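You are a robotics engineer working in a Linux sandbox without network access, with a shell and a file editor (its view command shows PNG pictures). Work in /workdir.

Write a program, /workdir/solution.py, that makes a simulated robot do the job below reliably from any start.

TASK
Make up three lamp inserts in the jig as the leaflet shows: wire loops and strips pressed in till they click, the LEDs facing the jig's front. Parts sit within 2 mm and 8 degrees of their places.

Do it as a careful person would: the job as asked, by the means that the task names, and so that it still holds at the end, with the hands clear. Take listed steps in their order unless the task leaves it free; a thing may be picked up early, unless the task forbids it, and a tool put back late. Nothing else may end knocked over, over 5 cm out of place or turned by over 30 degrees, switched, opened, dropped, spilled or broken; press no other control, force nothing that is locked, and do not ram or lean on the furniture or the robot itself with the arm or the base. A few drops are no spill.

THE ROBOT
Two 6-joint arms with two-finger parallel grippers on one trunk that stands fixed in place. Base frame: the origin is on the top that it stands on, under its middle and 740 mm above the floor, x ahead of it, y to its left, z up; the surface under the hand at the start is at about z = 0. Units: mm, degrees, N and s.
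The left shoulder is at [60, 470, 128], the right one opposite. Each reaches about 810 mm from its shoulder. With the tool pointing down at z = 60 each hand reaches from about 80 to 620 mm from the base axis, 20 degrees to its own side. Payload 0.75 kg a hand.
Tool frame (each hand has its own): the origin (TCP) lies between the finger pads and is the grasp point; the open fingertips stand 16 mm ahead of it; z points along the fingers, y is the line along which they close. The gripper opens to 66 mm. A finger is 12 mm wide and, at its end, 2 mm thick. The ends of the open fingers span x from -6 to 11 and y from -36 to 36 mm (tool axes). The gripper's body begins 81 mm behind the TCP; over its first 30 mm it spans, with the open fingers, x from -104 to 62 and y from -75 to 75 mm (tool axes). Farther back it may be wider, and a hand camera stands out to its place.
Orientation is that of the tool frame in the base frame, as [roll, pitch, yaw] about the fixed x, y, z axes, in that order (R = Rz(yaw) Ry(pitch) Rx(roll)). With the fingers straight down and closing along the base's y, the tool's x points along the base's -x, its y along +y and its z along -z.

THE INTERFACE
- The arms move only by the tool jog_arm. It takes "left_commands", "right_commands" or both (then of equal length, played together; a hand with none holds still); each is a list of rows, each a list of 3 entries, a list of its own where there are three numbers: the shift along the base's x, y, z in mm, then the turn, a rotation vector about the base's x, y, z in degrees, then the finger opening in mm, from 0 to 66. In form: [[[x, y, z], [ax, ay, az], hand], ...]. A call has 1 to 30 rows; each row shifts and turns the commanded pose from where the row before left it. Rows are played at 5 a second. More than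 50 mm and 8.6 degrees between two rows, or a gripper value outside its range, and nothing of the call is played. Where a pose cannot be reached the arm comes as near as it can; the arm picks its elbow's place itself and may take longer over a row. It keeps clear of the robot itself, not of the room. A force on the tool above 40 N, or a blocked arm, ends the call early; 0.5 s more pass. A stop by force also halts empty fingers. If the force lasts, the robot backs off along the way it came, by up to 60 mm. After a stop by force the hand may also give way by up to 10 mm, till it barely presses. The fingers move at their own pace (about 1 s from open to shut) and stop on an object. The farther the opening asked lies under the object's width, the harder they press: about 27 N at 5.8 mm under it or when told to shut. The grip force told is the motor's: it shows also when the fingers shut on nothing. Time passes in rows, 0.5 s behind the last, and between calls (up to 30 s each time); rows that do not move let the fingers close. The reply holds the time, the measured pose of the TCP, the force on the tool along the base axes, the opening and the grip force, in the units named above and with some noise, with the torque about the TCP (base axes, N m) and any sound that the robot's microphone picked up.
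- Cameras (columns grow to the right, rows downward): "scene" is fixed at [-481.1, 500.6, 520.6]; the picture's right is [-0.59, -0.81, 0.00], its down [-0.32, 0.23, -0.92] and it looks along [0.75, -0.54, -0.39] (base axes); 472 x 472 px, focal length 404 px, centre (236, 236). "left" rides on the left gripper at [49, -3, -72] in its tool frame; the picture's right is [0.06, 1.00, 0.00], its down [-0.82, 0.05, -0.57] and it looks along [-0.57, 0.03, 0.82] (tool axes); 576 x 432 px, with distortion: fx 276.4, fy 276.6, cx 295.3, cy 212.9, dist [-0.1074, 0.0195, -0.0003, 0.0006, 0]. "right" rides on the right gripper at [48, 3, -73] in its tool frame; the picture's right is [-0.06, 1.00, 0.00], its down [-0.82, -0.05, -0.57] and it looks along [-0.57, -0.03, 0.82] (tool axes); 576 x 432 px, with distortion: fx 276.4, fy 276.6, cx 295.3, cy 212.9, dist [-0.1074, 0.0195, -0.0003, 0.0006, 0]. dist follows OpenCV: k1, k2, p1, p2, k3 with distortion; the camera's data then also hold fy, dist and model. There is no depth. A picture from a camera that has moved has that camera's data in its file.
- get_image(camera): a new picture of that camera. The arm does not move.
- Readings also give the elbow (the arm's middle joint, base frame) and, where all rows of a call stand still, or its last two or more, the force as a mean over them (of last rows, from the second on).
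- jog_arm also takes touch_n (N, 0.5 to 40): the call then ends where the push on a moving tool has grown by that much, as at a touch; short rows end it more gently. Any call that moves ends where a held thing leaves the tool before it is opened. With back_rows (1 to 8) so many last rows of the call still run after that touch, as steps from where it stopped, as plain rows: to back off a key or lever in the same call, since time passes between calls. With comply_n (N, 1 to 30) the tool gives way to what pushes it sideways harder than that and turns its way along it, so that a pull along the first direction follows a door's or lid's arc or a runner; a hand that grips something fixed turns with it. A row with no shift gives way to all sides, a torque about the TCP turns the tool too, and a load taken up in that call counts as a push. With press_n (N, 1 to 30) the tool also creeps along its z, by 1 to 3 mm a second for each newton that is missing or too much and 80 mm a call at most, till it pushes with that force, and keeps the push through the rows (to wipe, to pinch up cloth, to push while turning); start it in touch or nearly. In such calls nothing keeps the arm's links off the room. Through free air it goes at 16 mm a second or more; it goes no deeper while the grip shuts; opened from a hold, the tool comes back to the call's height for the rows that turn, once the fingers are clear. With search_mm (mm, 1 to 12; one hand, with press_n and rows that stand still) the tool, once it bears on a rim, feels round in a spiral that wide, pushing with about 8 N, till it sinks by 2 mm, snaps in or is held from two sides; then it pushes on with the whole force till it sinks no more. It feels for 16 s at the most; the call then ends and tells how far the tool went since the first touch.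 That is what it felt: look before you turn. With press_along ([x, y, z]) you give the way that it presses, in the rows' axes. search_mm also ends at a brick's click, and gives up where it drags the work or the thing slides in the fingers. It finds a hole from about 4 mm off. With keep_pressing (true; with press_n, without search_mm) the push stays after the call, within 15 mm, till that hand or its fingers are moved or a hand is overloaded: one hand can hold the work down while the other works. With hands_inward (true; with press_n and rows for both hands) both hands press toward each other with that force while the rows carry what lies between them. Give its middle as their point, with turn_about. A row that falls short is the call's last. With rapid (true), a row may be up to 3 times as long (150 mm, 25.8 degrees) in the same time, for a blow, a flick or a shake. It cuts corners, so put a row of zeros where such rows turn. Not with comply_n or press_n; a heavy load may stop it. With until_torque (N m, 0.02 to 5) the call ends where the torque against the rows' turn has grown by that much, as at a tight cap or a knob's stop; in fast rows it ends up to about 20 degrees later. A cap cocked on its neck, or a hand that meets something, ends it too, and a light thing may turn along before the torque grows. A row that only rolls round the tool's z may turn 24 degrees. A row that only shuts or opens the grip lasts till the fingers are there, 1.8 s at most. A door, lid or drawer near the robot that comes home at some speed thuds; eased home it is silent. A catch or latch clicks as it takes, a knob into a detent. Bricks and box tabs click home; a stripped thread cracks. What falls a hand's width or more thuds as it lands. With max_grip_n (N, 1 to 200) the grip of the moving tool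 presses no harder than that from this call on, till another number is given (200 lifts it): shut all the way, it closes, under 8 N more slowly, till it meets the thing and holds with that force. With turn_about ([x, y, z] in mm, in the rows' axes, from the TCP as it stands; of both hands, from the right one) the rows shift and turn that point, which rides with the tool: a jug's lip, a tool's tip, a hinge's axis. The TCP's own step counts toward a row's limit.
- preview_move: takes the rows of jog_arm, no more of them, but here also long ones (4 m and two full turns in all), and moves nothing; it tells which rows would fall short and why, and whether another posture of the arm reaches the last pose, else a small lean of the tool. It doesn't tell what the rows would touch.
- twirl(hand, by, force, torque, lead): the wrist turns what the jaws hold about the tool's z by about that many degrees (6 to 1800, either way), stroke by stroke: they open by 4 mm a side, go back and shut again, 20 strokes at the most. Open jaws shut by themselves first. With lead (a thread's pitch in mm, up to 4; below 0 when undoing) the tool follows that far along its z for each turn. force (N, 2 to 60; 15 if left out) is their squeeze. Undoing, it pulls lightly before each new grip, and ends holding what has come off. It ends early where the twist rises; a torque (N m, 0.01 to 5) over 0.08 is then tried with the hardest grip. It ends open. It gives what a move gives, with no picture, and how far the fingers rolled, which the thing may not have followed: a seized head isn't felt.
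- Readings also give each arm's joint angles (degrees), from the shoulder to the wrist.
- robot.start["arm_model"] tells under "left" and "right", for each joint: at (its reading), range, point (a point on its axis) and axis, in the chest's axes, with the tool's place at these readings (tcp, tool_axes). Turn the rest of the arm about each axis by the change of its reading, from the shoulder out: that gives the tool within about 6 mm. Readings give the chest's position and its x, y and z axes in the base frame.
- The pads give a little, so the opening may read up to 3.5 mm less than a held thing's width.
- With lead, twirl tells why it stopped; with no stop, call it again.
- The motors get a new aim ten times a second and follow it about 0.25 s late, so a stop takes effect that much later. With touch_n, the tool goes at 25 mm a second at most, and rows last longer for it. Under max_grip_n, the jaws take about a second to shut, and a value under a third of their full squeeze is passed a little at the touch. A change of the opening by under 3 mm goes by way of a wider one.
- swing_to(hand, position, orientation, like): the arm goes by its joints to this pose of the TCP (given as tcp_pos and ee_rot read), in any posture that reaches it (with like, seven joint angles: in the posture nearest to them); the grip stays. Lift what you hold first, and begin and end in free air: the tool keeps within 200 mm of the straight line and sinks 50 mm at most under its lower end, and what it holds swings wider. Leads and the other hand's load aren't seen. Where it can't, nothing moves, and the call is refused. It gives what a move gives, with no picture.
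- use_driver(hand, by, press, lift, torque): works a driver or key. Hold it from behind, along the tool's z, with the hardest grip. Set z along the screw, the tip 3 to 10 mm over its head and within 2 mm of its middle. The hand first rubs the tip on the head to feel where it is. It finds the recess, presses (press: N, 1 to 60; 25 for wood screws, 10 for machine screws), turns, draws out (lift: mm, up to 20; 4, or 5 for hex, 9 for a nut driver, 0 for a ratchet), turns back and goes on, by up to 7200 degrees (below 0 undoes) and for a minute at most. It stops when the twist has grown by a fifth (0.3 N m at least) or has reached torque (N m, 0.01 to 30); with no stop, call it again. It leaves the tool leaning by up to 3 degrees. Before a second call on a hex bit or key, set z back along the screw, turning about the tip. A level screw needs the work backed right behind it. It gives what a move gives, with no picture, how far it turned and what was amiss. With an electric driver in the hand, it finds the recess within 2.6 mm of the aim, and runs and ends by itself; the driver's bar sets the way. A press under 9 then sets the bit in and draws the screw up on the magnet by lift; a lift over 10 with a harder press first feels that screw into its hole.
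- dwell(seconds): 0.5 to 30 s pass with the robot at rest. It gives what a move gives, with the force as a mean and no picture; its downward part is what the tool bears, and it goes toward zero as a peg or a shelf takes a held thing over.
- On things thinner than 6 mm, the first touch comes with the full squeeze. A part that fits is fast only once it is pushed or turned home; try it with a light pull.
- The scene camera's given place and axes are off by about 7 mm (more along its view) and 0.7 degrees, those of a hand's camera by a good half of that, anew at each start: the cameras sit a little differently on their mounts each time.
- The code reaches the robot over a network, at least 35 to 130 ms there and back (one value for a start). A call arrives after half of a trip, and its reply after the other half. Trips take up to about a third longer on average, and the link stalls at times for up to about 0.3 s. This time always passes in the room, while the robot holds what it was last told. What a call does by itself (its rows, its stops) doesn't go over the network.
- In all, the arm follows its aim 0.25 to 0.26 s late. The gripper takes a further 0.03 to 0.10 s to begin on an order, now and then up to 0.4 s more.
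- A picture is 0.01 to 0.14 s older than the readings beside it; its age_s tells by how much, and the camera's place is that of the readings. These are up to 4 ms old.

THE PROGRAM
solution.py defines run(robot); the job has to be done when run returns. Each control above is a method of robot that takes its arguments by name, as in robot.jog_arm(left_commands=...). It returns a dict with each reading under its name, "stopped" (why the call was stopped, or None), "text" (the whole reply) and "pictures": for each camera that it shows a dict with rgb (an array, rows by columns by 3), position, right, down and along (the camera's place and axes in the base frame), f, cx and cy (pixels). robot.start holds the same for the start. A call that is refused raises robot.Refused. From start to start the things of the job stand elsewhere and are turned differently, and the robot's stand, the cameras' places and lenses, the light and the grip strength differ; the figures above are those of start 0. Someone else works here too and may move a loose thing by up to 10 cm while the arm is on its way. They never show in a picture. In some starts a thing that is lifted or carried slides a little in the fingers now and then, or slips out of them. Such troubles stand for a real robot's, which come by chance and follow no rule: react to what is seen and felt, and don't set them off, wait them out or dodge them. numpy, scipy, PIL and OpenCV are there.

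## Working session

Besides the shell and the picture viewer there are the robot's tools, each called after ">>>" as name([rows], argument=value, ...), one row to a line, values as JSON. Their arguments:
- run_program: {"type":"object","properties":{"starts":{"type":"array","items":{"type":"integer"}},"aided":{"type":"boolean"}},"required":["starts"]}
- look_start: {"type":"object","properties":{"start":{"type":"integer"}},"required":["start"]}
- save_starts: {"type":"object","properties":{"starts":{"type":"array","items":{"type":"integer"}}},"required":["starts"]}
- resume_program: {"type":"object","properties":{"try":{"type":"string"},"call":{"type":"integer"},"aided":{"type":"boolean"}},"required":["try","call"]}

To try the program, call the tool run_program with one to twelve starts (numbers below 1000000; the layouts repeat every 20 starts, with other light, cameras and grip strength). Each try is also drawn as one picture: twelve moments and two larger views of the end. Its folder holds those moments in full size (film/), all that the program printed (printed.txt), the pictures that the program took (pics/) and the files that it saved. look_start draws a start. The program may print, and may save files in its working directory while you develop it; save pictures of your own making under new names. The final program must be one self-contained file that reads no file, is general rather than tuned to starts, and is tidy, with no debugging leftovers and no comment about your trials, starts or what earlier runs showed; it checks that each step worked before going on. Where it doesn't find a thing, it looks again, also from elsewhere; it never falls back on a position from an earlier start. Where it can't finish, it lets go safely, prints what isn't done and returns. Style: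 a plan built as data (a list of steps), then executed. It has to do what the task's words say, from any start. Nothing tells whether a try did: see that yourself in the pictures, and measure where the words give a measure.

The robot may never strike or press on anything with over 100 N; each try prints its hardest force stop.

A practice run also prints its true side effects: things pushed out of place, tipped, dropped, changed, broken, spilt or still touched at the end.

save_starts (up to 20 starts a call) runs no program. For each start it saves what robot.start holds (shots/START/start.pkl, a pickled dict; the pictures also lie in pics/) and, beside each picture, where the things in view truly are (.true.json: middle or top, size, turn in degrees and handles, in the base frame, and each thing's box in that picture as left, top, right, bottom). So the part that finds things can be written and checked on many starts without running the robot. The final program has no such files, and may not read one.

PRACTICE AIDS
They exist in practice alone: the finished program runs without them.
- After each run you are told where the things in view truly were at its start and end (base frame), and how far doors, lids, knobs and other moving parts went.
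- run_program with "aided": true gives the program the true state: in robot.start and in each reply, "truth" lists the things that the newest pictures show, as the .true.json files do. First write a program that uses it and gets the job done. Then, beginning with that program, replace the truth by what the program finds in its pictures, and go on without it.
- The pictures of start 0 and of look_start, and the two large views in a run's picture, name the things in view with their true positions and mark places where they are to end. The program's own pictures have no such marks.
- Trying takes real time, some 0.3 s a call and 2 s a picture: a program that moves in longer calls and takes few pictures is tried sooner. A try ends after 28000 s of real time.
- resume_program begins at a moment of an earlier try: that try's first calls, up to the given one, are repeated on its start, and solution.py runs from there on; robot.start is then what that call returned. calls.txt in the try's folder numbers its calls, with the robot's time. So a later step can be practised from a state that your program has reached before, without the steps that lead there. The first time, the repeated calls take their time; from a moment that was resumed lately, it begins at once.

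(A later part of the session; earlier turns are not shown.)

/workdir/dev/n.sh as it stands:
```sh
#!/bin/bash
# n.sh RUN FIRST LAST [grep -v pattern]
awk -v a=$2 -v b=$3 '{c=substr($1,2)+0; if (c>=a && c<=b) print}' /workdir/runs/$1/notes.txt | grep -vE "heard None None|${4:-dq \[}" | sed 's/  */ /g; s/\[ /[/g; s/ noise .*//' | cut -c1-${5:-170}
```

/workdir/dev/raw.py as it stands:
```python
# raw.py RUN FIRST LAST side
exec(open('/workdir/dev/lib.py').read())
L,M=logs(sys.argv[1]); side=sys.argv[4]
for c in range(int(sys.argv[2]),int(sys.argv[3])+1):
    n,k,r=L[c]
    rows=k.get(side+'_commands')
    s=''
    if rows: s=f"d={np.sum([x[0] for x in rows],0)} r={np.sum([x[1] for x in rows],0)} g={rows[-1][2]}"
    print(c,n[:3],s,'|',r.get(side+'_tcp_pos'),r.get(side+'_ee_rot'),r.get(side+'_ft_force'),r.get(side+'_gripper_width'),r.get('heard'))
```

```bash
cd /workdir && dev/n.sh 027_start24 1160 1226 "xxx" 150 | cut -c1-150 | head -150 | grep -v "dq \[" | tail -62; python3 dev/raw.py 027_start24 1290 1303 right | cut -c1-150;  dev/n.sh 027_start24 1290 1328 "xxx" 150 | grep -v "press"
```

```text
[1174] shut 1.50 33.00 [0.65 -1.64 1.21 0.79 0.77 -0.35]
[1178] see loop True 0.55 inn [0.16 2.84 -1.45 1.7 0.04 -0.12] prior [0.28 1.46 1.2 2.5 0.64 0.64]
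[1178] see jig True 0.75 inn [2.83 -1.6 -1.23 -0.28 0.59 -0.41] prior [5.61 4.07 6.16 0.98 1.07 0.89]
[1178] see cap True 0.72 inn [-0.1 1.55 0.83 0.38 0.16 0.36] prior [0.44 0.69 0.8 0.79 0.83 1.23]
[1178] doubt [True True True] [0.36 1.29 0.96 2.44 0.71 0.76] pinch [1.97 0.03 0.5 -0.02 0.38 0.08]
[1180] step [-2.31 -0.22 -7.32 -0.71 0.26 -0.13]
[1181] step [0.3 -2.17 -7.07 -1.24 -0.3 -0.47]
[1182] step [0.98 0.45 -4.23 -0.43 -0.22 -0.97]
[1183] settled [-0.6 -0.41 -2.76 -0.86 0.29 -0.95] 3
[1184] see loop True 0.67 inn [0.07 2.37 -0.25 1.7 0.52 -0.29] prior [0.24 1.31 0.94 2.54 0.6 0.63]
[1184] see cap True 0.73 inn [-0.04 0.33 0.45 -0.37 0.09 -0.03] prior [0.37 0.41 0.66 0.41 0.39 0.44]
[1184] doubt [True True] [0.28 1.26 0.89 2.47 0.64 0.7 ] pinch [2.89 0.05 0.68 0.02 0.77 0.11]
[1184] step [-0.62 0.13 -2.26 -0.36 0.29 -0.91]
[1185] step [1.03 0.2 -1.97 -0.35 -0.14 -0.89]
[1186] step [-1.71 -1.37 -4.15 -0.64 0.38 -0.69]
[1187] step [0.3 -1.92 -4.47 -0.82 -0.09 -0.85]
[1188] step [0.76 -0.02 -1.84 -0.1 -0.18 -1.06]
[1189] step [-0.43 -1.08 -2.05 -0.45 0.11 -0.93]
[1190] step [0.24 0.67 -0.64 0.05 -0.22 -0.81]
[1191] step [-0.57 -1.22 -1.67 -0.46 0. -0.75]
[1192] settled [-0.11 -0.12 -1.05 -0.23 0.08 -1.11] 8
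[1193] lower [-0.68 -0.88 -8.66 -0.56 0.68 -1.77]
[1194] lower [0.07 -0.5 -7.44 -0.39 1. -2.56]
[1195] lower [0.43 -0.87 -7.45 -0.51 1.33 -3.28]
[1196] press 0 [-0.01 -0.82 -6.57 -0.58 1.81 -3.85] False [-1.3, -1.9, 0.3]
[1197] press 0 [-0.52 0.02 -4.75 -0.41 0.79 -1.91] False [-1.3, -4.7, 0.4]
[1198] press 0 [-0.76 -1.73 -5.58 -0.94 0.53 -1.48] False [2.1, 4.7, 1.7]
[1199] press 3 [-1.14 1.23 -3.54 -0.07 0.75 -1.65] False [1.1, 0.8, -2.0]
[1200] press 3 [-2.28 2.8 -1.92 0.34 1.1 -1.59] False [0.2, 1.7, 2.0]
[1201] press 3 [-2.67 2.96 -1.41 0.43 1.23 -1.45] False [-1.5, -3.9, 3.2]
[1202] press 6 [-3.86 7.85 2.01 1.8 1.97 -2.16] False [2.0, 4.0, 1.5]
[1203] eased [-1.94 8.91 3.5 2.23 2.31 -2.98] False [2.8, 7.4, -0.7]
[1204] see loop True 0.72 inn [0.18 -2.06 -0.02 -6.05 0.18 -0.22] prior [0.24 1.71 1.3 3.17 0.6 0.66]
[1204] see cap True 0.75 inn [0.11 0.01 0.1 -0.14 -0.07 -2.75] prior [1.38 1.05 1.59 0.4 0.38 0.39]
[1204] doubt [True True] [0.29 1.55 1.17 2.89 0.65 0.72] pinch [2.92 0.07 0.86 0.03 -0.28 0.17]
[1206] step [-1.28 -1.82 -5.29 -0.62 0.47 -0.42]
[1207] step [0.07 -1.03 -3.59 -0.28 0.43 -0.81]
[1208] settled [0.14 -0.18 -2.66 0.01 0.44 -0.88] 2
[1209] see loop True 0.66 inn [0.04 1.81 0.96 1.73 0.4 -0.24] prior [0.22 1.56 1.19 2.99 0.58 0.65]
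[1209] see cap True 0.75 inn [0.16 0.59 0.2 0.18 0.04 -2.14] prior [0.5 0.55 0.64 0.3 0.31 0.32]
[1209] doubt [True True] [0.27 1.5 1.13 2.88 0.6 0.7 ] pinch [2.98 0.09 0.82 0.06 -0.04 0.18]
[1209] step [-0.02 -0.55 -3.22 0.15 0.59 -1.51]
[1210] step [-1.56 -0.63 -2.43 0.13 0.41 -0.59]
[1211] step [0.41 -0.76 -2.14 0.15 -0.15 -0.57]
[1212] step [-0.64 -0.2 -1.92 0.24 0.2 -0.68]
[1213] step [0.21 -1.12 -2.14 -0.02 0.02 -0.71]
[1214] step [0.3 -0.48 -1.74 0.18 0.24 -1.11]
[1215] step [-0.16 -0.88 -1.94 0.04 0.32 -1.04]
[1216] settled [0.14 0.43 -1.12 0.41 0.29 -1.13] 7
[1217] vantage 195.00 28.10 45.23 50.00 0.00 12.00 [30.] [-69.3 -26.77 154.84 76.52 18.92 -91.97]
[1220] see loop True 0.62 inn [-3.59 -0.19 4.04 -1.35 0.26 0.62] prior [6.17 6.71 7.08 3.71 1.46 1.69]
[1220] see jig True 0.67 inn [-1.1 0.42 -3.31 0.24 0.87 -0.22] prior [1.56 1.9 1.69 0.88 1.01 1. ]
[1220] see cap True 0.73 inn [0.42 -0.2 -0.24 0.26 -0.11 -2.28] prior [0.56 0.66 0.65 0.63 0.67 1.12]
[1221] see loop True 0.71 inn [0.18 -0.82 1.67 0.46 0.01 -0.15] prior [0.22 0.82 0.79 2.39 0.58 0.67]
[1221] see jig True 0.83 inn [0.48 0.38 -0.53 0.02 -0.29 0.23] prior [0.46 0.51 0.66 0.25 0.37 0.37]
[1221] see cap True 0.77 inn [-0.13 0.42 0.41 0.02 0.12 -0.55] prior [0.3 0.37 0.44 0.47 0.49 0.72]
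[1221] doubt [True True True] [0.31 0.68 0.5 2.23 0.63 0.76] pinch [0.39 0.1 -1.72 0.05 -1.67 0.22]
[1223] step [-0.88 -2. -10.56 -1.23 0.64 -0.47]
[1224] step [0.22 -1.15 -8.58 -1.01 0.38 -0.74]
[1225] step [-0.71 -2.11 -8.97 -1.28 0.84 -0.97]
[1225] TROUBLE something is in the right hand's way
[1226] == 6 back loop in the middle ring wall 1891
1290 jog d=[-3.31 -0.08 -2.92] r=[-0.43  0.26  0.41] g=0.0 | [257.9, 147.7, 70.9] [-179.4, 32.3, -91.1] [-2.2, -6.7, 1.1] 1.5 None
1291 jog d=[ 0.09 -0.86 -0.23] r=[-0.3  -0.01  0.06] g=0.0 | [256.7, 146.6, 68.1] [-179.9, 31.7, -91.3] [-0.1, 1.2, 1.4] 1.5 None
1292 jog d=[0.36 0.03 0.22] r=[ 0.03 -0.21  0.14] g=0.0 | [257.7, 145.7, 67.3] [-179.4, 31.4, -90.8] [-0.3, -2.7, 0.6] 1.5 None
1293 jog d=[-0.55  1.08  0.36] r=[ 0.34  0.33 -0.17] g=0.0 | [256.7, 146.6, 68.0] [-179.8, 31.8, -91.2] [-3.8, -10.6, 0.2] 1.5 None
1294 get  | None None None None None
1295 jog d=[-0.23  1.16  0.84] r=[ 0.39 -0.6   1.  ] g=0.0 | [256.8, 149.2, 69.6] [-179.5, 32.6, -90.5] [-1.2, -4.3, 1.1] 1.5 None
1296 jog d=[ 0.17 -1.68 -1.91] r=[-0.61  0.07 -0.14] g=0.0 | [257.5, 147.0, 68.2] [-179.0, 31.8, -90.0] [-2.6, -7.1, 0.3] 1.5 None
1297 jog d=[ 1.36  1.18 51.72] r=[ 2.24 -1.41  0.38] g=0.0 | [258.5, 146.9, 100.0] [-178.0, 32.4, -89.0] [1.0, 2.5, -3.1] 1.5 None
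1298 jog d=[  0.61  -1.08 -37.21] r=[-0.29  0.99 -0.38] g=0.0 | [257.1, 149.4, 86.8] [-178.8, 34.1, -90.2] [-0.3, 2.0, 3.0] 1.5 None
1299 get  | None None None None None
1300 jog d=[ 0.54 -1.15 -7.55] r=[-0.35  0.21  2.01] g=0.0 | [257.8, 147.6, 79.0] [-179.0, 33.8, -88.0] [-1.8, -1.5, 2.5] 1.5 None
1301 jog d=[-3.98  2.24 -6.43] r=[-0.39  0.01  0.16] g=0.0 | [258.0, 147.0, 69.5] [-178.8, 33.2, -87.7] [-3.1, -8.1, 1.2] 1.5 None
1302 jog d=[ 1.42 -0.46  1.3 ] r=[0.3  0.23 0.01] g=0.0 | [257.4, 147.8, 69.7] [-179.2, 33.4, -88.0] [-2.5, -5.0, 0.7] 1.5 None
1303 jog d=[ 0.41  0.04 -0.58] r=[-0.03 -0.06 -0.07] g=0.0 | [257.3, 147.9, 69.2] [-179.2, 33.4, -87.9] [0.1, -0.4, 1.9] 1.5 None
[1290] dq [0. 0.69 0. 0.19 0. 0.54] got [-0.02 0.06 -0.07 0.2 -0.2 0.09] bias [0.33 0.6 -1.1 -0.7 0.29 0.6 ]
[1290] step [-1.2 -2.07 -7.9 -0.71 0.39 -0.48]
[1291] dq [0. 0.64 0. 0. 0.35 0.48] got [-0. 0.19 0.01 0.21 0.42 -0.08] bias [0.33 0.6 -1.1 -0.7 0.27 0.6 ]
[1291] step [0.22 -0.67 -5.07 -0.22 0.01 -0.59]
[1292] dq [0. 0.42 0. -0.17 0. 0.4 ] got [-0. 0.03 -0.02 -0.51 0.17 -0.02] bias [0.33 0.6 -1.1 -0.6 0.19 0.6 ]
[1292] step [-1.01 0.45 -4.28 0.11 0.42 -0.75]
[1293] dq [0. 0.43 0. 0.35 -0.22 0.48] got [0. -0.03 0.03 0.51 -0.18 -0.08] bias [0.33 0.6 -1.1 -0.65 0.17 0.6 ]
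[1293] settled [0.2 -0.68 -4.98 -0.22 0.06 -0.67] 4
[1294] see loop True 0.69 inn [-0.05 2.6 -0.37 0.99 0.57 -0.14] prior [0.21 1.51 1.23 2.9 0.57 0.65]
[1294] see cap True 0.71 inn [0.21 -0.71 0.21 0.08 0.01 2.98] prior [0.5 0.53 0.63 0.3 0.29 0.31]
[1294] doubt [True True] [0.26 1.38 1.16 2.69 0.59 0.7 ] pinch [1.66 0.07 0.19 0.02 1.06 0.16]
[1294] step [-0.01 0.75 -4.17 0.51 -0.06 0.25]
[1295] dq [0. 0.43 0. 0.19 -0.39 -0.4 ] got [-0.01 0.08 -0.19 0.49 -0.58 -0.82] bias [0.33 0.6 -0.91 -0.7 0.23 0.6 ]
[1295] step [-0.2 -2.35 -5.76 -0.25 0.18 -0.21]
[1296] dq [0. 0.43 0. -0.31 0.4 0.38] got [0.01 -0.03 0.07 -0.7 0.49 0.01] bias [0.33 0.6 -0.91 -0.58 0.2 0.6 ]
[1296] step [-1.17 0.31 -4.36 0.47 0.61 -0.47]
[1296] TROUBLE something is in the right hand's way
[1297] == 7 front loop in the middle ring wall 1988
[1299] see loop True 0.66 inn [0.02 1.78 0.66 0.73 0.16 -0.12] prior [0.21 1.8 1.5 3.35 0.58 0.68]
[1299] see jig True 0.86 inn [0.21 0.01 -0.67 -0.11 0.22 -0.63] prior [2.78 2.19 3.07 0.55 0.59 0.56]
[1299] see cap True 0.73 inn [0.17 -0.28 0.46 0.09 0.04 2.72] prior [0.35 0.52 0.64 0.57 0.62 1.07]
[1299] doubt [True True True] [0.33 1.49 1.41 3.04 0.65 0.79] pinch [2.28 0.07 0.17 0.03 1.52 0.17]
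[1301] step [-1.27 -0.05 -5.14 -0.46 0.7 -0.63]
[1302] dq [0. 0.46 0. 0.35 0. 0.37] got [-0. 0.04 -0.02 0.4 -0.12 -0. ] bias [0.33 0.6 -1. -0.67 0.21 0.6 ]
[1302] step [-0.46 -0.96 -5.34 -0.7 0.39 -0.51]
[1303] dq [0. 0.48 0. 0. 0. 0.46] got [0.01 0.05 0.01 0.01 -0.07 -0.1 ] bias [0.33 0.6 -1. -0.67 0.21 0.6 ]
[1303] step [-0.39 -1.09 -4.83 -0.7 0.44 -0.58]
[1303] TROUBLE something is in the right hand's way
[1307] see loop True 0.84 inn [0.04 -0.67 3.49 1.57 0.41 -0.3 ] prior [0.19 1.45 1.35 3.02 0.55 0.67]
[1308] step [-0.62 -0.08 -9.19 -0.84 0.42 -0.22]
[1309] dq [0. 0.87 0. 0. -0.44 0.32] got [0. 0.03 0.38 -0.4 -0.54 0.2 ] bias [0.22 0.6 -1.3 -0.09 0.6 0.4 ]
[1309] step [-1.24 -0.25 -7.52 -0.99 0.66 -0.33]
[1310] dq [0. 0.68 0. 0.31 -0.3 0.21] got [0.01 0. 0.36 0.02 -0.64 0.11] bias [0.22 0.6 -1.3 0. 0.6 0.43]
[1310] step [-0.47 -0.83 -6. -1.26 0.53 -0.46]
[1311] dq [0. 0.51 0. 0.13 0. 0.28] got [-0.01 0.04 0.18 0.29 -0.24 0.08] bias [0.22 0.6 -1.3 -0.05 0.6 0.49]
[1311] step [0.53 -0.72 -4.5 -1.3 0.19 -0.39]
[1312] dq [0. 0.41 0. -0.2 0. 0.22] got [0. -0.01 0.3 -0.19 -0.29 0.1 ] bias [0.22 0.6 -1.3 -0.05 0.6 0.52]
[1312] settled [0.27 -0.33 -3.2 -1.3 0.3 -0.45] 4
[1319] eased [2.64 2.15 -2.07 -2.07 -1.85 0.91] False [0.4, 11.2, -0.8]
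[1322] see loop False 0.18 inn [-18.11 -1.18 -2.93 0.74 0.96 1.94] prior [4.69 3.97 4.06 0.69 0.75 3.08]
[1322] see loop False 0.20 inn [-17.54 -1.77 -3.16 1.31 -0.76 3.92] prior [5.56 4.68 5.26 3.11 3.13 6.76]
[1322] TROUBLE the loop isn't seen where it was
[1322] == 7 front loop in the middle ring wall 2024
[1322] chosen loop 0.80 right [239.25 -170.35 11.97] 1.90 0.56
[1324] see loop rack True 0.67 inn [-1.57 1.81 0.59 0.06 0.23 -0. ] prior [3.64 5.28 4.3 0.99 0.75 1.04]
[1324] see loop True 0.94 inn [-0.18 -0.27 0.19 -0.37 3.21 0.42] prior [0.57 0.85 0.52 2.02 4.01 2.02]
[1325] step [-1.05 -2.84 -5.31 -0.63 0.5 0.21]
[1326] dq [0. 0.84 0. 0.4 0.37 -0.31] got [-0.03 0.19 -0.05 0.37 0.39 -0.49] bias [0.17 0.6 -0.79 0.12 0.2 0.5 ]
[1326] step [-0.48 -1.16 -4.1 0.01 0.25 0.23]
[1327] dq [0. 0.67 0. 0.12 0. -0.05] got [-0.01 -0. -0.02 0. 0.39 -0.3 ] bias [0.17 0.6 -0.79 0.16 0.05 0.58]
[1327] step [-0.8 0.15 -4.43 0.46 0.32 0.17]
[1328] dq [0. 0.68 0. 0.16 -0.33 0.12] got [0.01 0. 0.02 0.11 -0.19 0.18] bias [0.17 0.6 -0.79 0.17 0. 0.56]
[1328] step [-0.3 -0.37 -4.05 0.21 0.19 0.29]
[1328] TROUBLE something is in the right hand's way
[1328] == 7 front loop in the middle ring wall 2030
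[1328] chosen loop 0.80 right [291.13 -170.36 11.96] 1.90 0.56
```

```bash
cd /workdir && wc -l src/* && cat src/a_math.py src/b_shapes_core.py src/b_shapes_parts.py
```

```text
   65 src/a_math.py
   69 src/b_shapes_core.py
  107 src/b_shapes_parts.py
  245 src/c_vision.py
   57 src/d_kinematics.py
  153 src/e_room.py
   72 src/f_belief.py
  252 src/g_arm.py
  150 src/h_things.py
  312 src/i_bench.py
  105 src/j_grasps.py
  389 src/k_work.py
 1976 total
import contextlib
import itertools
import re
from functools import cached_property

import cv2
import numpy as np
from scipy.optimize import least_squares
from scipy.spatial.transform import Rotation

# ---------------------------------------------------------------- poses (4 x 4 matrices; mm and degrees)

X, Y, Z = np.eye(3)


def turn(vector):
    return Rotation.from_rotvec(np.array(vector, float), degrees=True).as_matrix()


def turn_of(matrix):
    return Rotation.from_matrix(matrix[:3, :3]).as_rotvec(degrees=True)


def pose(place=(0, 0, 0), rotation=None):
    result = np.eye(4)
    result[:3, 3] = place
    if rotation is not None:
        result[:3, :3] = rotation
    return result


def flat(x, y, z=0.0, yaw=0.0):
    return pose((x, y, z), turn(Z * yaw))


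def nudge(twist):
    return pose(twist[:3], turn(twist[3:]))


def twist_of(matrix):
    return np.r_[matrix[:3, 3], turn_of(matrix)]


def inv(matrix):
    return pose(-matrix[:3, :3].T @ matrix[:3, 3], matrix[:3, :3].T)


def apply(matrix, points):
    return np.asarray(points, float) @ matrix[:3, :3].T + matrix[:3, 3]


def yaw_of(matrix):
    return np.degrees(np.arctan2(matrix[1, 0], matrix[0, 0]))


def norm(vector):
    return float(np.linalg.norm(vector))


def wrap(angle, period=360.0):
    return (angle + period / 2) % period - period / 2


def spread(*sigmas):
    return np.diag(np.square(np.array(sigmas, float)))


# ---------------------------------------------------------------- shapes of the parts and fixtures

WOOD, WHITE, SHADE, GREY = (165, 130, 82), (190, 190, 182), (135, 128, 122), (118, 126, 124)
DARK, BLACK, COPPER = (62, 64, 60), (24, 22, 22), (120, 76, 45)
BLUE, NAVY, PLATE, BOARD = (55, 80, 125), (26, 42, 72), (78, 58, 54), (100, 75, 46)
STEEL, RUST = (135, 140, 160), (105, 48, 28)

BOARD_TOP, POST_X, POST_TOP, TOWER_TOP, STRIP_LENGTH = 12.0, 11.92, 9.74, 21.2, 288.0
RINGS = [flat(0, y, 0, 180) for y in (-90, 0, 90)]
LOOP_HOLDERS = [flat(x, y, 0, 90) for x in (-26, 26) for y in (-45, 0, 45)]
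STRIP_HOLDERS = [flat(0, y, 0, 180) for y in (58, 0, -58)]


def oblong(x0, x1, y0, y1, z):
    return np.array([[x0, y0, z], [x1, y0, z], [x1, y1, z], [x0, y1, z]], float)


def centred(x, y, half_x, half_y, z):
    return oblong(x - half_x, x + half_x, y - half_y, y + half_y, z)


def circle(radius, z, sides=32, start=0.0, end=360.0):
    angles = np.radians(np.linspace(start, end, sides + 1))
    return np.stack([radius * np.cos(angles), radius * np.sin(angles), np.full(sides + 1, float(z))], 1)


class Shape:
    """Quads, anticlockwise from outside, in patches of one colour each. What lies over `height` isn't matched."""

    def __init__(self, height=np.inf):
        self.height = height
        self.quads, self.patch, self.colours = np.zeros((0, 4, 3)), np.zeros(0, int), np.zeros((0, 3))

    @property
    def corners(self):
        return self.quads[self.quads[..., 2] <= self.height]

    def add(self, quads, colour):
        quads = np.reshape(quads, (-1, 4, 3))
        self.patch = np.r_[self.patch, np.full(len(quads), len(self.colours))]
        self.quads, self.colours = np.concatenate([self.quads, quads]), np.vstack([self.colours, colour])
        return self

    def strip(self, first, second, colour, patches=1):
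        """The surface between two lines."""
        for quads in np.array_split(np.stack([first[:-1], first[1:], second[1:], second[:-1]], 1), patches):
            self.add(quads, colour)
        return self

    def sleeve(self, first, second, colour, patches=4):
        """The surface between two closed outlines."""
        return self.strip(np.vstack([first, first[:1]]), np.vstack([second, second[:1]]), colour, patches)

    def block(self, top, foot, colour, side):
        return self.add(top, colour).sleeve(top * [1, 1, 0] + Z * foot, top, side)

    def socket(self, outlines, foot, colour, side, funnel):
        """A post with a funnelled hole, from the outlines of its top, its mouth and its throat."""
        top, mouth, throat = outlines
        self.sleeve(top * [1, 1, 0] + Z * foot, top, side).sleeve(top, mouth, colour, 1)
        return self.sleeve(mouth, throat, funnel).add(throat, DARK)

    def join(self, other, at):
        self.patch = np.r_[self.patch, other.patch + len(self.colours)]
        self.quads = np.concatenate([self.quads, apply(at, other.quads)])
        self.colours = np.vstack([self.colours, other.colours])
        return self


def cap_shape():
    """Origin under the middle of the disc, x toward the tab."""
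    shape = Shape()
    profile = ((21, 0), (21, 1.86), (19.75, 1.86), (19.75, 3.76), (18.41, 3.76), (18.41, 1.36), (0, 1.36))
    for outer, inner, colour in zip(profile, profile[1:], (SHADE, WHITE, SHADE, WHITE, GREY, GREY)):
        shape.strip(circle(*outer), circle(*inner), colour, 4 if inner[0] else 1)
    shape.block(centred(0, 0, 6.48, 12.76, 12.54), 1.36, WHITE, SHADE)
    tower = [centred(0, 0, 3.18, 7.59, TOWER_TOP), centred(0, 0, 2.4, 6.81, TOWER_TOP), centred(0, 0, 1, 5.35, 19.24)]
    shape.socket(tower, 12.54, WHITE, SHADE, SHADE)
    for x, y in itertools.product((POST_X, -POST_X), (6.95, -6.95)):
        post = [centred(x, y, half, half, z) for half, z in ((2.85, POST_TOP), (2.23, POST_TOP), (0.72, 7.92))]
        shape.socket(post, 1.36, GREY, DARK, (85, 90, 88))
    shape.block(oblong(19.8, 25.31, -2.46, 2.46, 3.8), 0, WHITE, SHADE)
    shape.block(oblong(9.1, 14.3, -3.97, 3.97, 4.93), 1.36, COPPER, DARK)
    shape.add([centred(3.5, 10.89, 1.5, 0.3, 12.6), centred(3.5, 10.89, 0.3, 1.5, 12.6)], DARK)
    shape.add([centred(0, y, 2.4, 0.3, 12.6) for y in (7.81, -7.81)], DARK)
    return shape.add([centred(0, y, 2.29, 1.71, 12.6) for y in (11.05, -11.05)], (110, 100, 96))


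def loop_shape():
    """Origin between the tips of the pins, z up, y from leg to leg."""
    def wire(path, radius):
        along = np.gradient(path, axis=0)
        across = np.cross(along / np.linalg.norm(along, axis=1, keepdims=True), X)
        section = circle(radius, 0, 8)[None]
        rings = path[:, None] + section[..., :1] * X + section[..., 1:2] * across[:, None]
        return np.stack([rings[:-1, :-1], rings[:-1, 1:], rings[1:, 1:], rings[1:, :-1]], 2)

    arch = [(0, 7.05 * x, 17.36 + 6.68 * y) for x, y, _ in circle(1, 0, 10, 0, 180)]
    body = wire(np.array([(0, 7.05, 5), (0, 7.05, 16.4), *arch, (0, -7.05, 16.4), (0, -7.05, 5)]), 0.95)
    shape = Shape()
    for part in np.split(body, (2, 5, 9, 12)):
        shape.add(part, (185, 183, 180))
    for y in (7.05, -7.05):
        shape.add(wire(np.array([(0, y, 0), (0, y, 5.0)]), 0.5), (110, 105, 100))
    return shape


def strip_shape():
    """Origin in the middle of the lower end, z up, the LEDs toward x."""
    shape, heights = Shape(100), np.linspace(0, STRIP_LENGTH, 25)[:, None] * Z
    edges = [corner + heights for corner in centred(0, 0, 0.5, 5, 0)]
    for first, second, colour in zip(edges, np.roll(edges, -1, 0), (RUST, STEEL, RUST, RUST)):
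        shape.strip(second, first, colour, 8)
    face = pose(X * 0.7, turn(Y * 90))
    shape.add(apply(face, [centred(-15.3, y, 1.0, 1.0, 0) for y in (2.5, -2.5)]), (150, 125, 110))
    shape.add(apply(face, [centred(-25.8, -0.8, 2.2, 0.9, 0), centred(-25.8, 2.8, 2.2, 0.6, 0)]), (70, 70, 80))
    return shape.add(apply(face, [centred(-z, 0, 1.7, 1.6, 0) for z in np.arange(50, 280, 28.0)]), (175, 170, 120))


def ring_shape():
    """Origin in the middle, on the plate; the gap is toward x."""
    def outline(radius, z):
        line = circle(radius, z, 17, 10, 350)
        line[[0, -1], 1] = 3.84, -3.84
        return line

    lines = [outline(*corner) for corner in ((27.2, 0), (27.2, 6.48), (23.53, 6.48), (21.59, 4.04), (21.59, 0))]
    ring = Shape()
    for outer, inner, colour, patches in zip(lines, lines[1:], (NAVY, BLUE, BLUE, NAVY), (4, 2, 6, 4)):
        ring.strip(outer, inner, colour, patches)
    return ring.add([lines[n][0] for n in (0, 1, 2, 4)], NAVY).add([lines[n][-1] for n in (4, 2, 1, 0)], NAVY)


def plate_shape():
    """The jig without its rings. Origin in the middle one, on the plate; the front is toward -x."""
    front, back = (np.linspace((x, -139.8, 0), (x, 139.8, 0), 15) for x in (-52, 43.7))
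    rim = np.vstack([back, front[::-1]])
    shape = Shape().strip(back, front, PLATE, 3).sleeve(rim - Z * BOARD_TOP, rim, (40, 25, 20), 6)
    return shape.add(oblong(-48.6, -37.4, -48.2, 48.2, 0.2), (170, 168, 160))


def rack_shape(board, holder, slot, height, seats):
    """Origin in the middle of the board's top."""
    shape = Shape().block(centred(0, 0, *board, 0), -BOARD_TOP, BOARD, (60, 42, 22))
    top, mouth = centred(0, 0, *holder, height), centred(0, 0, *slot, height)
    for seat in seats:
        shape.join(Shape().sleeve(top * [1, 1, 0], top, (36, 54, 90)).sleeve(top, mouth, BLUE, 1).add(mouth, NAVY), seat)
    return shape


def finger_shape(opening):
    """Both fingers, in the tool's frame."""
    tip, middle = oblong(-1.3, 8.6, 0, 2, 16), oblong(-16.2, 16.7, 4.1, 20, -25)
    root, carriage = oblong(-27, 25, 7, 25, -55), oblong(-27, 25, 7, 25, -75)
    finger = Shape().add(tip, BLACK).sleeve(middle, tip, BLACK).sleeve(root, middle, BLACK).sleeve(carriage, root, BLACK)
    shape = Shape().join(finger, pose(Y * opening / 2))
    finger.quads = (finger.quads * [1, -1, 1])[:, ::-1]
    return shape.join(finger, pose(-Y * opening / 2))


def finger_edges(opening):
    """Points on the edges that a hand's camera sees as the outline of its fingers, and those edges' directions."""
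    edges = (((16.74, 20.05, -25), (8.57, 2.05, 16), 24), ((7.7, 0, 16), (-0.4, 0, 16), 5), ((-1.28, -0.09, 16), (-21.65, 5.61, -40), 24))
    points, directions = [], []
    for sign, (first, last, count) in itertools.product((1, -1), edges):
        line = (np.linspace(first, last, count + 2)[1:-1] + Y * opening / 2) * [1, sign, 1]
        points.append(line)
        directions.append(np.gradient(line, axis=0) * sign)
    return np.concatenate(points), np.concatenate(directions)


def leaflet_shape():
    """Origin in the middle of the face's lower edge; it faces -x and leans back."""
    return Shape().join(Shape().add(oblong(0, 297, -210, 210, 0), WHITE), pose(rotation=turn(Y * -63)))
```

```bash
cd /workdir && cat src/c_vision.py src/d_kinematics.py
```

```text
# ---------------------------------------------------------------- vision: draw a model, match it to a picture

class View:
    """A picture with the lens distortion taken out. `read` is the camera's pose as the robot tells it."""

    def __init__(self, shot):
        rgb = np.sqrt(np.asarray(shot["rgb"], np.float32) / 255)
        margin = 40 if "dist" in shot else 0
        self.f, self.centre = float(shot["f"]), np.array([shot["cx"], shot["cy"]], float) + margin
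        lens = np.array([[self.f, 0, shot["cx"]], [0, shot.get("fy", self.f), shot["cy"]], [0, 0, 1]])
        ideal = np.array([[self.f, 0, self.centre[0]], [0, self.f, self.centre[1]], [0, 0, 1]])
        height, width = rgb.shape[:2]
        self.size = np.array([width, height]) + 2 * margin
        u, v = cv2.initUndistortRectifyMap(lens, np.array(shot.get("dist", np.zeros(5)), float), None, ideal,
                                           tuple(int(n) for n in self.size), cv2.CV_32FC1)
        self.image = cv2.remap(rgb, u, v, cv2.INTER_CUBIC, borderMode=cv2.BORDER_REPLICATE)
        self.usable = (u > 1) & (v > 1) & (u < width - 2) & (v < height - 2)
        axes = np.array([shot["right"], shot["down"], shot["along"]], float).T
        self.read = pose(shot["position"], Rotation.from_matrix(axes).as_matrix())

    def pixels(self, points):
        """Where points given in the camera's frame show."""
        points = np.asarray(points, float)
        return points[..., :2] / np.maximum(points[..., 2:], 1.0) * self.f + self.centre

    def rays(self, pixels):
        plane = (np.asarray(pixels, float) - self.centre) / self.f
        return np.concatenate([plane, np.ones_like(plane[..., :1])], -1)

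    def on_level(self, camera, pixels, height):
        """The points at that height which show at these pixels, for a camera at that pose."""
        rays = self.rays(pixels) @ camera[:3, :3].T
        return camera[:3, 3] + rays * (height - camera[2, 3]) / np.minimum(rays[..., 2:], -1e-3)


def rasterise(quads, focal, centre, width, height):
    """The number of the nearest quad at each pixel (-1 for none), and the inverse of its depth."""
    normals = np.cross(quads[:, 2] - quads[:, 0], quads[:, 3] - quads[:, 1])
    offsets = np.einsum("ij,ij->i", normals, quads[:, 0])
    shown = np.flatnonzero((offsets < -1e-6) & (quads[..., 2].min(1) > 5))
    corners = quads[shown, :, :2] / quads[shown, :, 2:] * focal + centre
    planes = normals[shown] / offsets[shown, None]

    def runs(first, last):
        counts = np.maximum(last - first, 0)
        owner = np.repeat(np.arange(len(counts)), counts)
        return owner, np.arange(counts.sum()) + np.repeat(first - np.cumsum(counts) + counts, counts)

    def whole(values, limit):
        return np.clip(np.ceil(values), 0, limit).astype(int)

    face, row = runs(whole(corners[..., 1].min(1), height), whole(corners[..., 1].max(1), height))
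    start, end = corners[face], np.roll(corners, -1, 1)[face]
    above, below = start[..., 1] - row[:, None], end[..., 1] - row[:, None]
    crosses = (above <= 0) != (below <= 0)
    column = start[..., 0] + (end[..., 0] - start[..., 0]) * above / np.where(crosses, above - below, 1)
    span, column = runs(whole(np.where(crosses, column, 1e6).min(1), width),
                        whole(np.where(crosses, column, -1e6).max(1), width))
    slope = planes[face, 0] / focal
    base = planes[face, 1] * (row - centre[1]) / focal + planes[face, 2] - slope * centre[0]
    keys = ((slope[span] * column + base[span]) * 1e9).astype(np.int64) * 4096 + (shown[face] + 1)[span]
    buffer = np.zeros(width * height, np.int64)
    np.maximum.at(buffer, (row * width)[span] + column, keys)
    buffer = buffer.reshape(height, width)
    return (buffer & 4095) - 1, (buffer >> 12) * 1e-9


def band_pass(stack, blur):
    """Keeps the edges of a stack of pictures, and drops their grain and their smooth shading."""
    fine = cv2.GaussianBlur(stack, (0, 0), blur)
    return (fine - cv2.GaussianBlur(fine, (0, 0), 2.2)).reshape(stack.shape)


class Window:
    """A part of a view, scaled down by `shrink`, in which models are drawn and compared with the picture."""
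    FINE = 3

    def __init__(self, view, points, shrink=1.0, margin=9):
        pixels = view.pixels(points)
        low = np.clip(np.floor(pixels.min(0) - margin * shrink), 0, view.size).astype(int)
        high = np.clip(np.ceil(pixels.max(0) + margin * shrink), 0, view.size).astype(int)
        self.width, self.height = (int(n) for n in (high - low) // shrink)
        self.empty = min(self.width, self.height) < 12
        if self.empty:
            return
        self.f, self.centre = view.f / shrink, (view.centre - low) / shrink
        part = np.s_[low[1]:high[1], low[0]:high[0]]
        image, usable = view.image[part], view.usable[part].astype(np.float32)
        if shrink > 1:
            scale, size = np.eye(2, 3) / shrink, (self.width, self.height)
            image = cv2.warpAffine(cv2.GaussianBlur(image, (0, 0), 0.4 * shrink), scale, size)
            usable = cv2.warpAffine(usable, scale, size)
        self.image = np.ascontiguousarray(image)
        self.edges = band_pass(self.image, 0.6)
        self.usable = cv2.erode(usable, np.ones((5, 5), np.uint8)) > 0.99
        self.blur = float(np.hypot(0.7, 0.9 / shrink))

    def draw(self, bodies):
        """Draws (shape, pose in the camera's frame) pairs: each patch's share of each pixel, and what is in front."""
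        quads = np.concatenate([apply(at, shape.quads) for shape, at in bodies])
        firsts = np.cumsum([1] + [len(shape.colours) for shape, _ in bodies])
        patch = np.concatenate([[0]] + [shape.patch + first for (shape, _), first in zip(bodies, firsts)])
        owner = np.concatenate([[-1]] + [np.full(len(shape.patch), n) for n, (shape, _) in enumerate(bodies)])
        colours = np.concatenate([[WOOD]] + [shape.colours for shape, _ in bodies])
        fine, width, height = self.FINE, self.width, self.height
        quad, nearness = rasterise(quads, self.f * fine, self.centre * fine + (fine - 1) / 2, width * fine, height * fine)
        drawn = patch[quad + 1]
        seen = np.bincount(drawn.ravel(), minlength=len(colours)) > 0
        index = (np.cumsum(seen) - 1)[drawn]
        cell = (np.arange(height * fine) // fine * width)[:, None] + np.arange(width * fine) // fine
        count = int(seen.sum())
        shares = np.bincount((cell * count + index).ravel(), minlength=height * width * count)
        shares = shares.reshape(height, width, count).astype(np.float32) / fine ** 2
        front = cv2.dilate(np.floor(nearness * 1e6) * 64 + owner[quad + 1] + 1, np.ones((2 * fine + 1,) * 2, np.uint8))
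        front = front[fine // 2::fine, fine // 2::fine].astype(np.int64)
        return shares, np.sqrt(colours[seen] / 255.0), (front & 63) - 1, (front >> 6) * 1e-6

    def explain(self, shares, colours, weights):
        """Finds the colour of each patch, near its nominal one, that explains the picture's edges best."""
        used = weights > 0
        root = np.sqrt(weights[used])[:, None]
        basis = band_pass(shares, self.blur)[used]
        weighted, target = basis * root, self.edges[used] * root
        nominal = (shares[used] @ colours).mean(0)
        colours = colours * self.image[used].mean(0) / nominal
        normal = (weighted.T @ weighted).astype(float)
        stiff = np.diag(0.03 * np.diag(normal) + 0.05)
        colours = np.linalg.solve(normal + stiff, weighted.T @ target + stiff @ colours).astype(np.float32)
        return colours, self.edges[used] - basis @ colours

    def motion(self, picture, nearness, mine, at):
        """How the drawn picture's edges change with the six parts of a twist of the body at that pose."""
        row, column = np.nonzero(mine)
        rays = np.stack([(column - self.centre[0]) / self.f, (row - self.centre[1]) / self.f, np.ones(len(row))], 1)
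        near = np.maximum(nearness[mine], 1e-4)[:, None]
        lever = rays / near - at[:3, 3]
        moves = np.concatenate([np.broadcast_to(at[:3, :3].T, (len(row), 3, 3)),
                                np.cross(at[:3, :3].T, lever[:, None]) * np.radians(1)], 1)
        flow = (moves[..., :2] - rays[:, None, :2] * moves[..., 2:]) * (near * self.f)[:, None]
        down, right = np.gradient(picture, axis=(0, 1))
        change = np.zeros((self.height, self.width, 3, 6), np.float32)
        change[mine] = -(right[mine][..., None] * flow[:, None, :, 0] + down[mine][..., None] * flow[:, None, :, 1])
        return band_pass(change.reshape(self.height, self.width, 18), self.blur).reshape(change.shape)


class Match:
    """A body's pose in the camera's frame, its information matrix, and the share of the edges that it explains."""

    def __init__(self, at, information=None, score=0.0, area=0.0):
        self.at, self.score, self.area = at, score, area
        self.information = np.zeros((6, 6)) if information is None else information


def match(view, shape, guess, doubt, shrinks, around, start, rounds=7):
    """Fits the pose of a shape to a view, from coarse to fine.

    `doubt` is the covariance of the guess, as a twist in the shape's frame. `around` lists other
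    (shape, pose) pairs, which are drawn where they are.
    """
    at, prior, found = start, np.linalg.inv(doubt), Match(guess)
    for shrink in shrinks:
        window = Window(view, apply(at, shape.corners), shrink)
        if window.empty:
            return Match(guess)
        for _ in range(rounds):
            shares, colours, owner, nearness = window.draw([(shape, at), *around])
            mine = owner == 0
            used = (cv2.dilate(mine.astype(np.uint8), np.ones((5, 5), np.uint8)) > 0) & window.usable
            if used.sum() < 30:
                return Match(guess)
            weights = used.astype(np.float32)
            _, misfit = window.explain(shares, colours, weights)
            misfit = np.square(misfit).sum(1)
            scale = 2.0 * np.mean(misfit) + 1e-6
            weights[used] = 1 / (1 + misfit / scale)
            colours, misfit = window.explain(shares, colours, weights)
            jacobian = window.motion(shares @ colours, nearness, mine, at)[used].reshape(-1, 6).astype(float)
            weighted = jacobian * np.repeat(weights[used], 3)[:, None] / (scale * 12)
            information = weighted.T @ jacobian
            step = np.linalg.solve(information + prior, weighted.T @ misfit.ravel() - prior @ twist_of(inv(guess) @ at))
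            at = at @ nudge(step * 1.25)
            score = 1 - np.square(misfit).sum() / np.square(window.edges[used]).sum()
            found = Match(at, information, float(score), float(used.sum() * shrink ** 2))
            if step @ (information + prior) @ step < 0.3:
                break
    return found


def slide(view, shape, guess, reach, shrink=2.0, around=()):
    """Slides the drawn shape over the picture by up to `reach` pixels. Gives the best pose and its correlation."""
    window = Window(view, apply(guess, shape.corners), shrink, 6 + reach / shrink)
    if window.empty:
        return guess, -1.0
    shares, colours, owner, _ = window.draw([(shape, guess), *around])
    mine = cv2.dilate((owner == 0).astype(np.uint8), np.ones((3, 3), np.uint8))
    if mine.sum() < 20:
        return guess, -1.0
    left, top, width, height = cv2.boundingRect(mine)
    part = np.s_[top:top + height, left:left + width]
    mask = np.repeat(mine[part][..., None], 3, 2).astype(np.float32)
    pattern = band_pass((shares @ colours).astype(np.float32), 1.0)[part] * mask
    steps = int(reach / shrink)

    def correlate(values, weights):
        values = np.pad(values * window.usable[..., None], ((steps, steps), (steps, steps), (0, 0)))
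        return cv2.matchTemplate(values[top:top + height + 2 * steps, left:left + width + 2 * steps], weights, cv2.TM_CCORR)

    picture, power = band_pass(window.image, 0.9), np.square(pattern)
    energy = np.maximum(correlate(picture * picture, mask), 0) + 0.03 * power.sum()
    shown = 0.9 * correlate(np.ones_like(picture), power) + 0.1 * power.sum()
    agreement = correlate(picture, pattern) / np.sqrt(energy * shown + 1e-9)
    _, best, _, where = cv2.minMaxLoc(agreement)
    middle = apply(guess, shape.corners.mean(0))
    moved = view.rays(view.pixels(middle) + (np.array(where) - steps) * shrink) * middle[2]
    return pose(moved - middle) @ guess, best


def fit_fingers(views, opening, guess):
    """The tool's pose in the camera's frame, from the outline of the dark fingers against changing backgrounds."""
    view, (points, directions) = views[0], finger_edges(opening)
    light = np.max([np.square(each.image.mean(2)) for each in views], 0)
    along = view.pixels(apply(guess, points + 0.1 * directions)) - view.pixels(apply(guess, points))
    outward = along[:, ::-1] * [-1, 1] / np.linalg.norm(along, axis=1, keepdims=True)

    def sample(pixels):
        return cv2.remap(light, pixels.astype(np.float32), None, cv2.INTER_LINEAR, borderMode=cv2.BORDER_REPLICATE)

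    shifts = np.array(list(itertools.product(np.linspace(-24, 24, 31), repeat=3)))
    pixels = view.pixels(apply(guess, points + shifts[:, None]))
    contrast = np.minimum(sample(pixels + 5 * outward) - sample(pixels - 5 * outward), 0.15)
    twist = np.r_[shifts[contrast.sum(1).argmax()], 0, 0, 0]
    for reach in (10, 6, 3):
        steps = np.arange(-reach, reach + 0.1, 0.25)
        lines = view.pixels(apply(guess @ nudge(twist), points))[:, None] + outward[:, None] * steps[:, None]
        rise = cv2.GaussianBlur(np.gradient(sample(lines), axis=1), (0, 0), 4, sigmaY=0.01)
        edge, weights = lines[np.arange(len(lines)), rise.argmax(1)], np.clip(rise.max(1) / 0.005, 0, 1)

        def off(trial):
            return ((view.pixels(apply(guess @ nudge(trial), points)) - edge) * outward).sum(1)

        twist = least_squares(lambda trial: np.r_[off(trial) * weights * 6 / reach, trial / (6, 6, 6, 0.6, 0.6, 0.6)],
                              twist, loss="cauchy").x
    return guess @ nudge(twist) if np.mean((np.abs(off(twist)) < 1) & (weights > 0.5)) > 0.7 else None


# ---------------------------------------------------------------- the arms' geometry

SHOULDER = {"left": np.array([60.0, 470.0, 128.0]), "right": np.array([60.0, -470.0, 128.0])}
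ELBOW, FOREARM, HAND = np.array([59.55, 0.0, 300.0]), 300.0, 199.74
LOWEST, HIGHEST = np.array([-150, -95, 24, -165, 12, -168.0]), np.array([150, 66, 168, 165, 122, 168.0])


def about(axis, degrees):
    """Turns about one axis (0, 1 or 2) by an array of angles."""
    angle, first, second = np.radians(degrees), (axis + 1) % 3, (axis + 2) % 3
    result = np.zeros(np.shape(angle) + (4, 4))
    result[..., axis, axis] = result[..., 3, 3] = 1
    result[..., first, first] = result[..., second, second] = np.cos(angle)
    result[..., second, first], result[..., first, second] = np.sin(angle), -np.sin(angle)
    return result


def links(side, joints):
    """The frames of the six links, the last one at the TCP, for one posture or an array of them."""
    frame, frames = pose(SHOULDER[side]), []
    for n, (step, axis) in enumerate(zip((0 * Z, 0 * Z, ELBOW, FOREARM * Z, 0 * Z, HAND * Z), (2, 1, 1, 2, 1, 2))):
        frame = frame @ pose(step) @ about(axis, np.asarray(joints)[..., n])
        frames.append(frame)
    return frames


def forward(side, joints):
    return links(side, joints)[-1]


def inverse(side, tool):
    """The joint angles, elbow up and wrist bent down, for one tool pose or an array of them."""
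    wrist = tool[..., :3, 3] - HAND * tool[..., :3, 2] - SHOULDER[side]
    upper, crook = norm(ELBOW), np.arctan2(ELBOW[0], ELBOW[2])
    bend = np.arccos(np.clip((np.square(wrist).sum(-1) - upper ** 2 - FOREARM ** 2) / (2 * upper * FOREARM), -1, 1))
    lift = np.arctan2(np.hypot(wrist[..., 0], wrist[..., 1]), wrist[..., 2])
    lift = lift - np.arctan2(FOREARM * np.sin(bend), upper + FOREARM * np.cos(bend))
    arm = np.degrees([np.arctan2(wrist[..., 1], wrist[..., 0]), lift - crook, bend + crook])
    rest = np.swapaxes(about(2, arm[0]) @ about(1, arm[1] + arm[2]), -1, -2)[..., :3, :3] @ tool[..., :3, :3]
    hand = np.degrees([np.arctan2(rest[..., 1, 2], rest[..., 0, 2]), np.arccos(np.clip(rest[..., 2, 2], -1, 1)),
                       np.arctan2(rest[..., 2, 1], -rest[..., 2, 0])])
    return np.moveaxis(np.concatenate([arm, hand]), 0, -1)


def jacobian(side, joints, point=(0, 0, 0)):
    """The shift (mm) and turn (degrees) of a point of the tool, along the base's axes, for one degree of each joint."""
    frames = links(side, joints)
    axes = np.array([frame[:3, axis] for frame, axis in zip(frames, (2, 1, 1, 2, 1, 2))])
    levers = apply(frames[-1], point) - np.array([frame[:3, 3] for frame in frames])
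    return np.hstack([np.radians(np.cross(axes, levers)), axes]).T


def in_range(joints):
    """How far, in degrees, the joints are from the ends of the range that plans may use."""
    return np.minimum(joints - LOWEST, HIGHEST - joints).min(-1)
```

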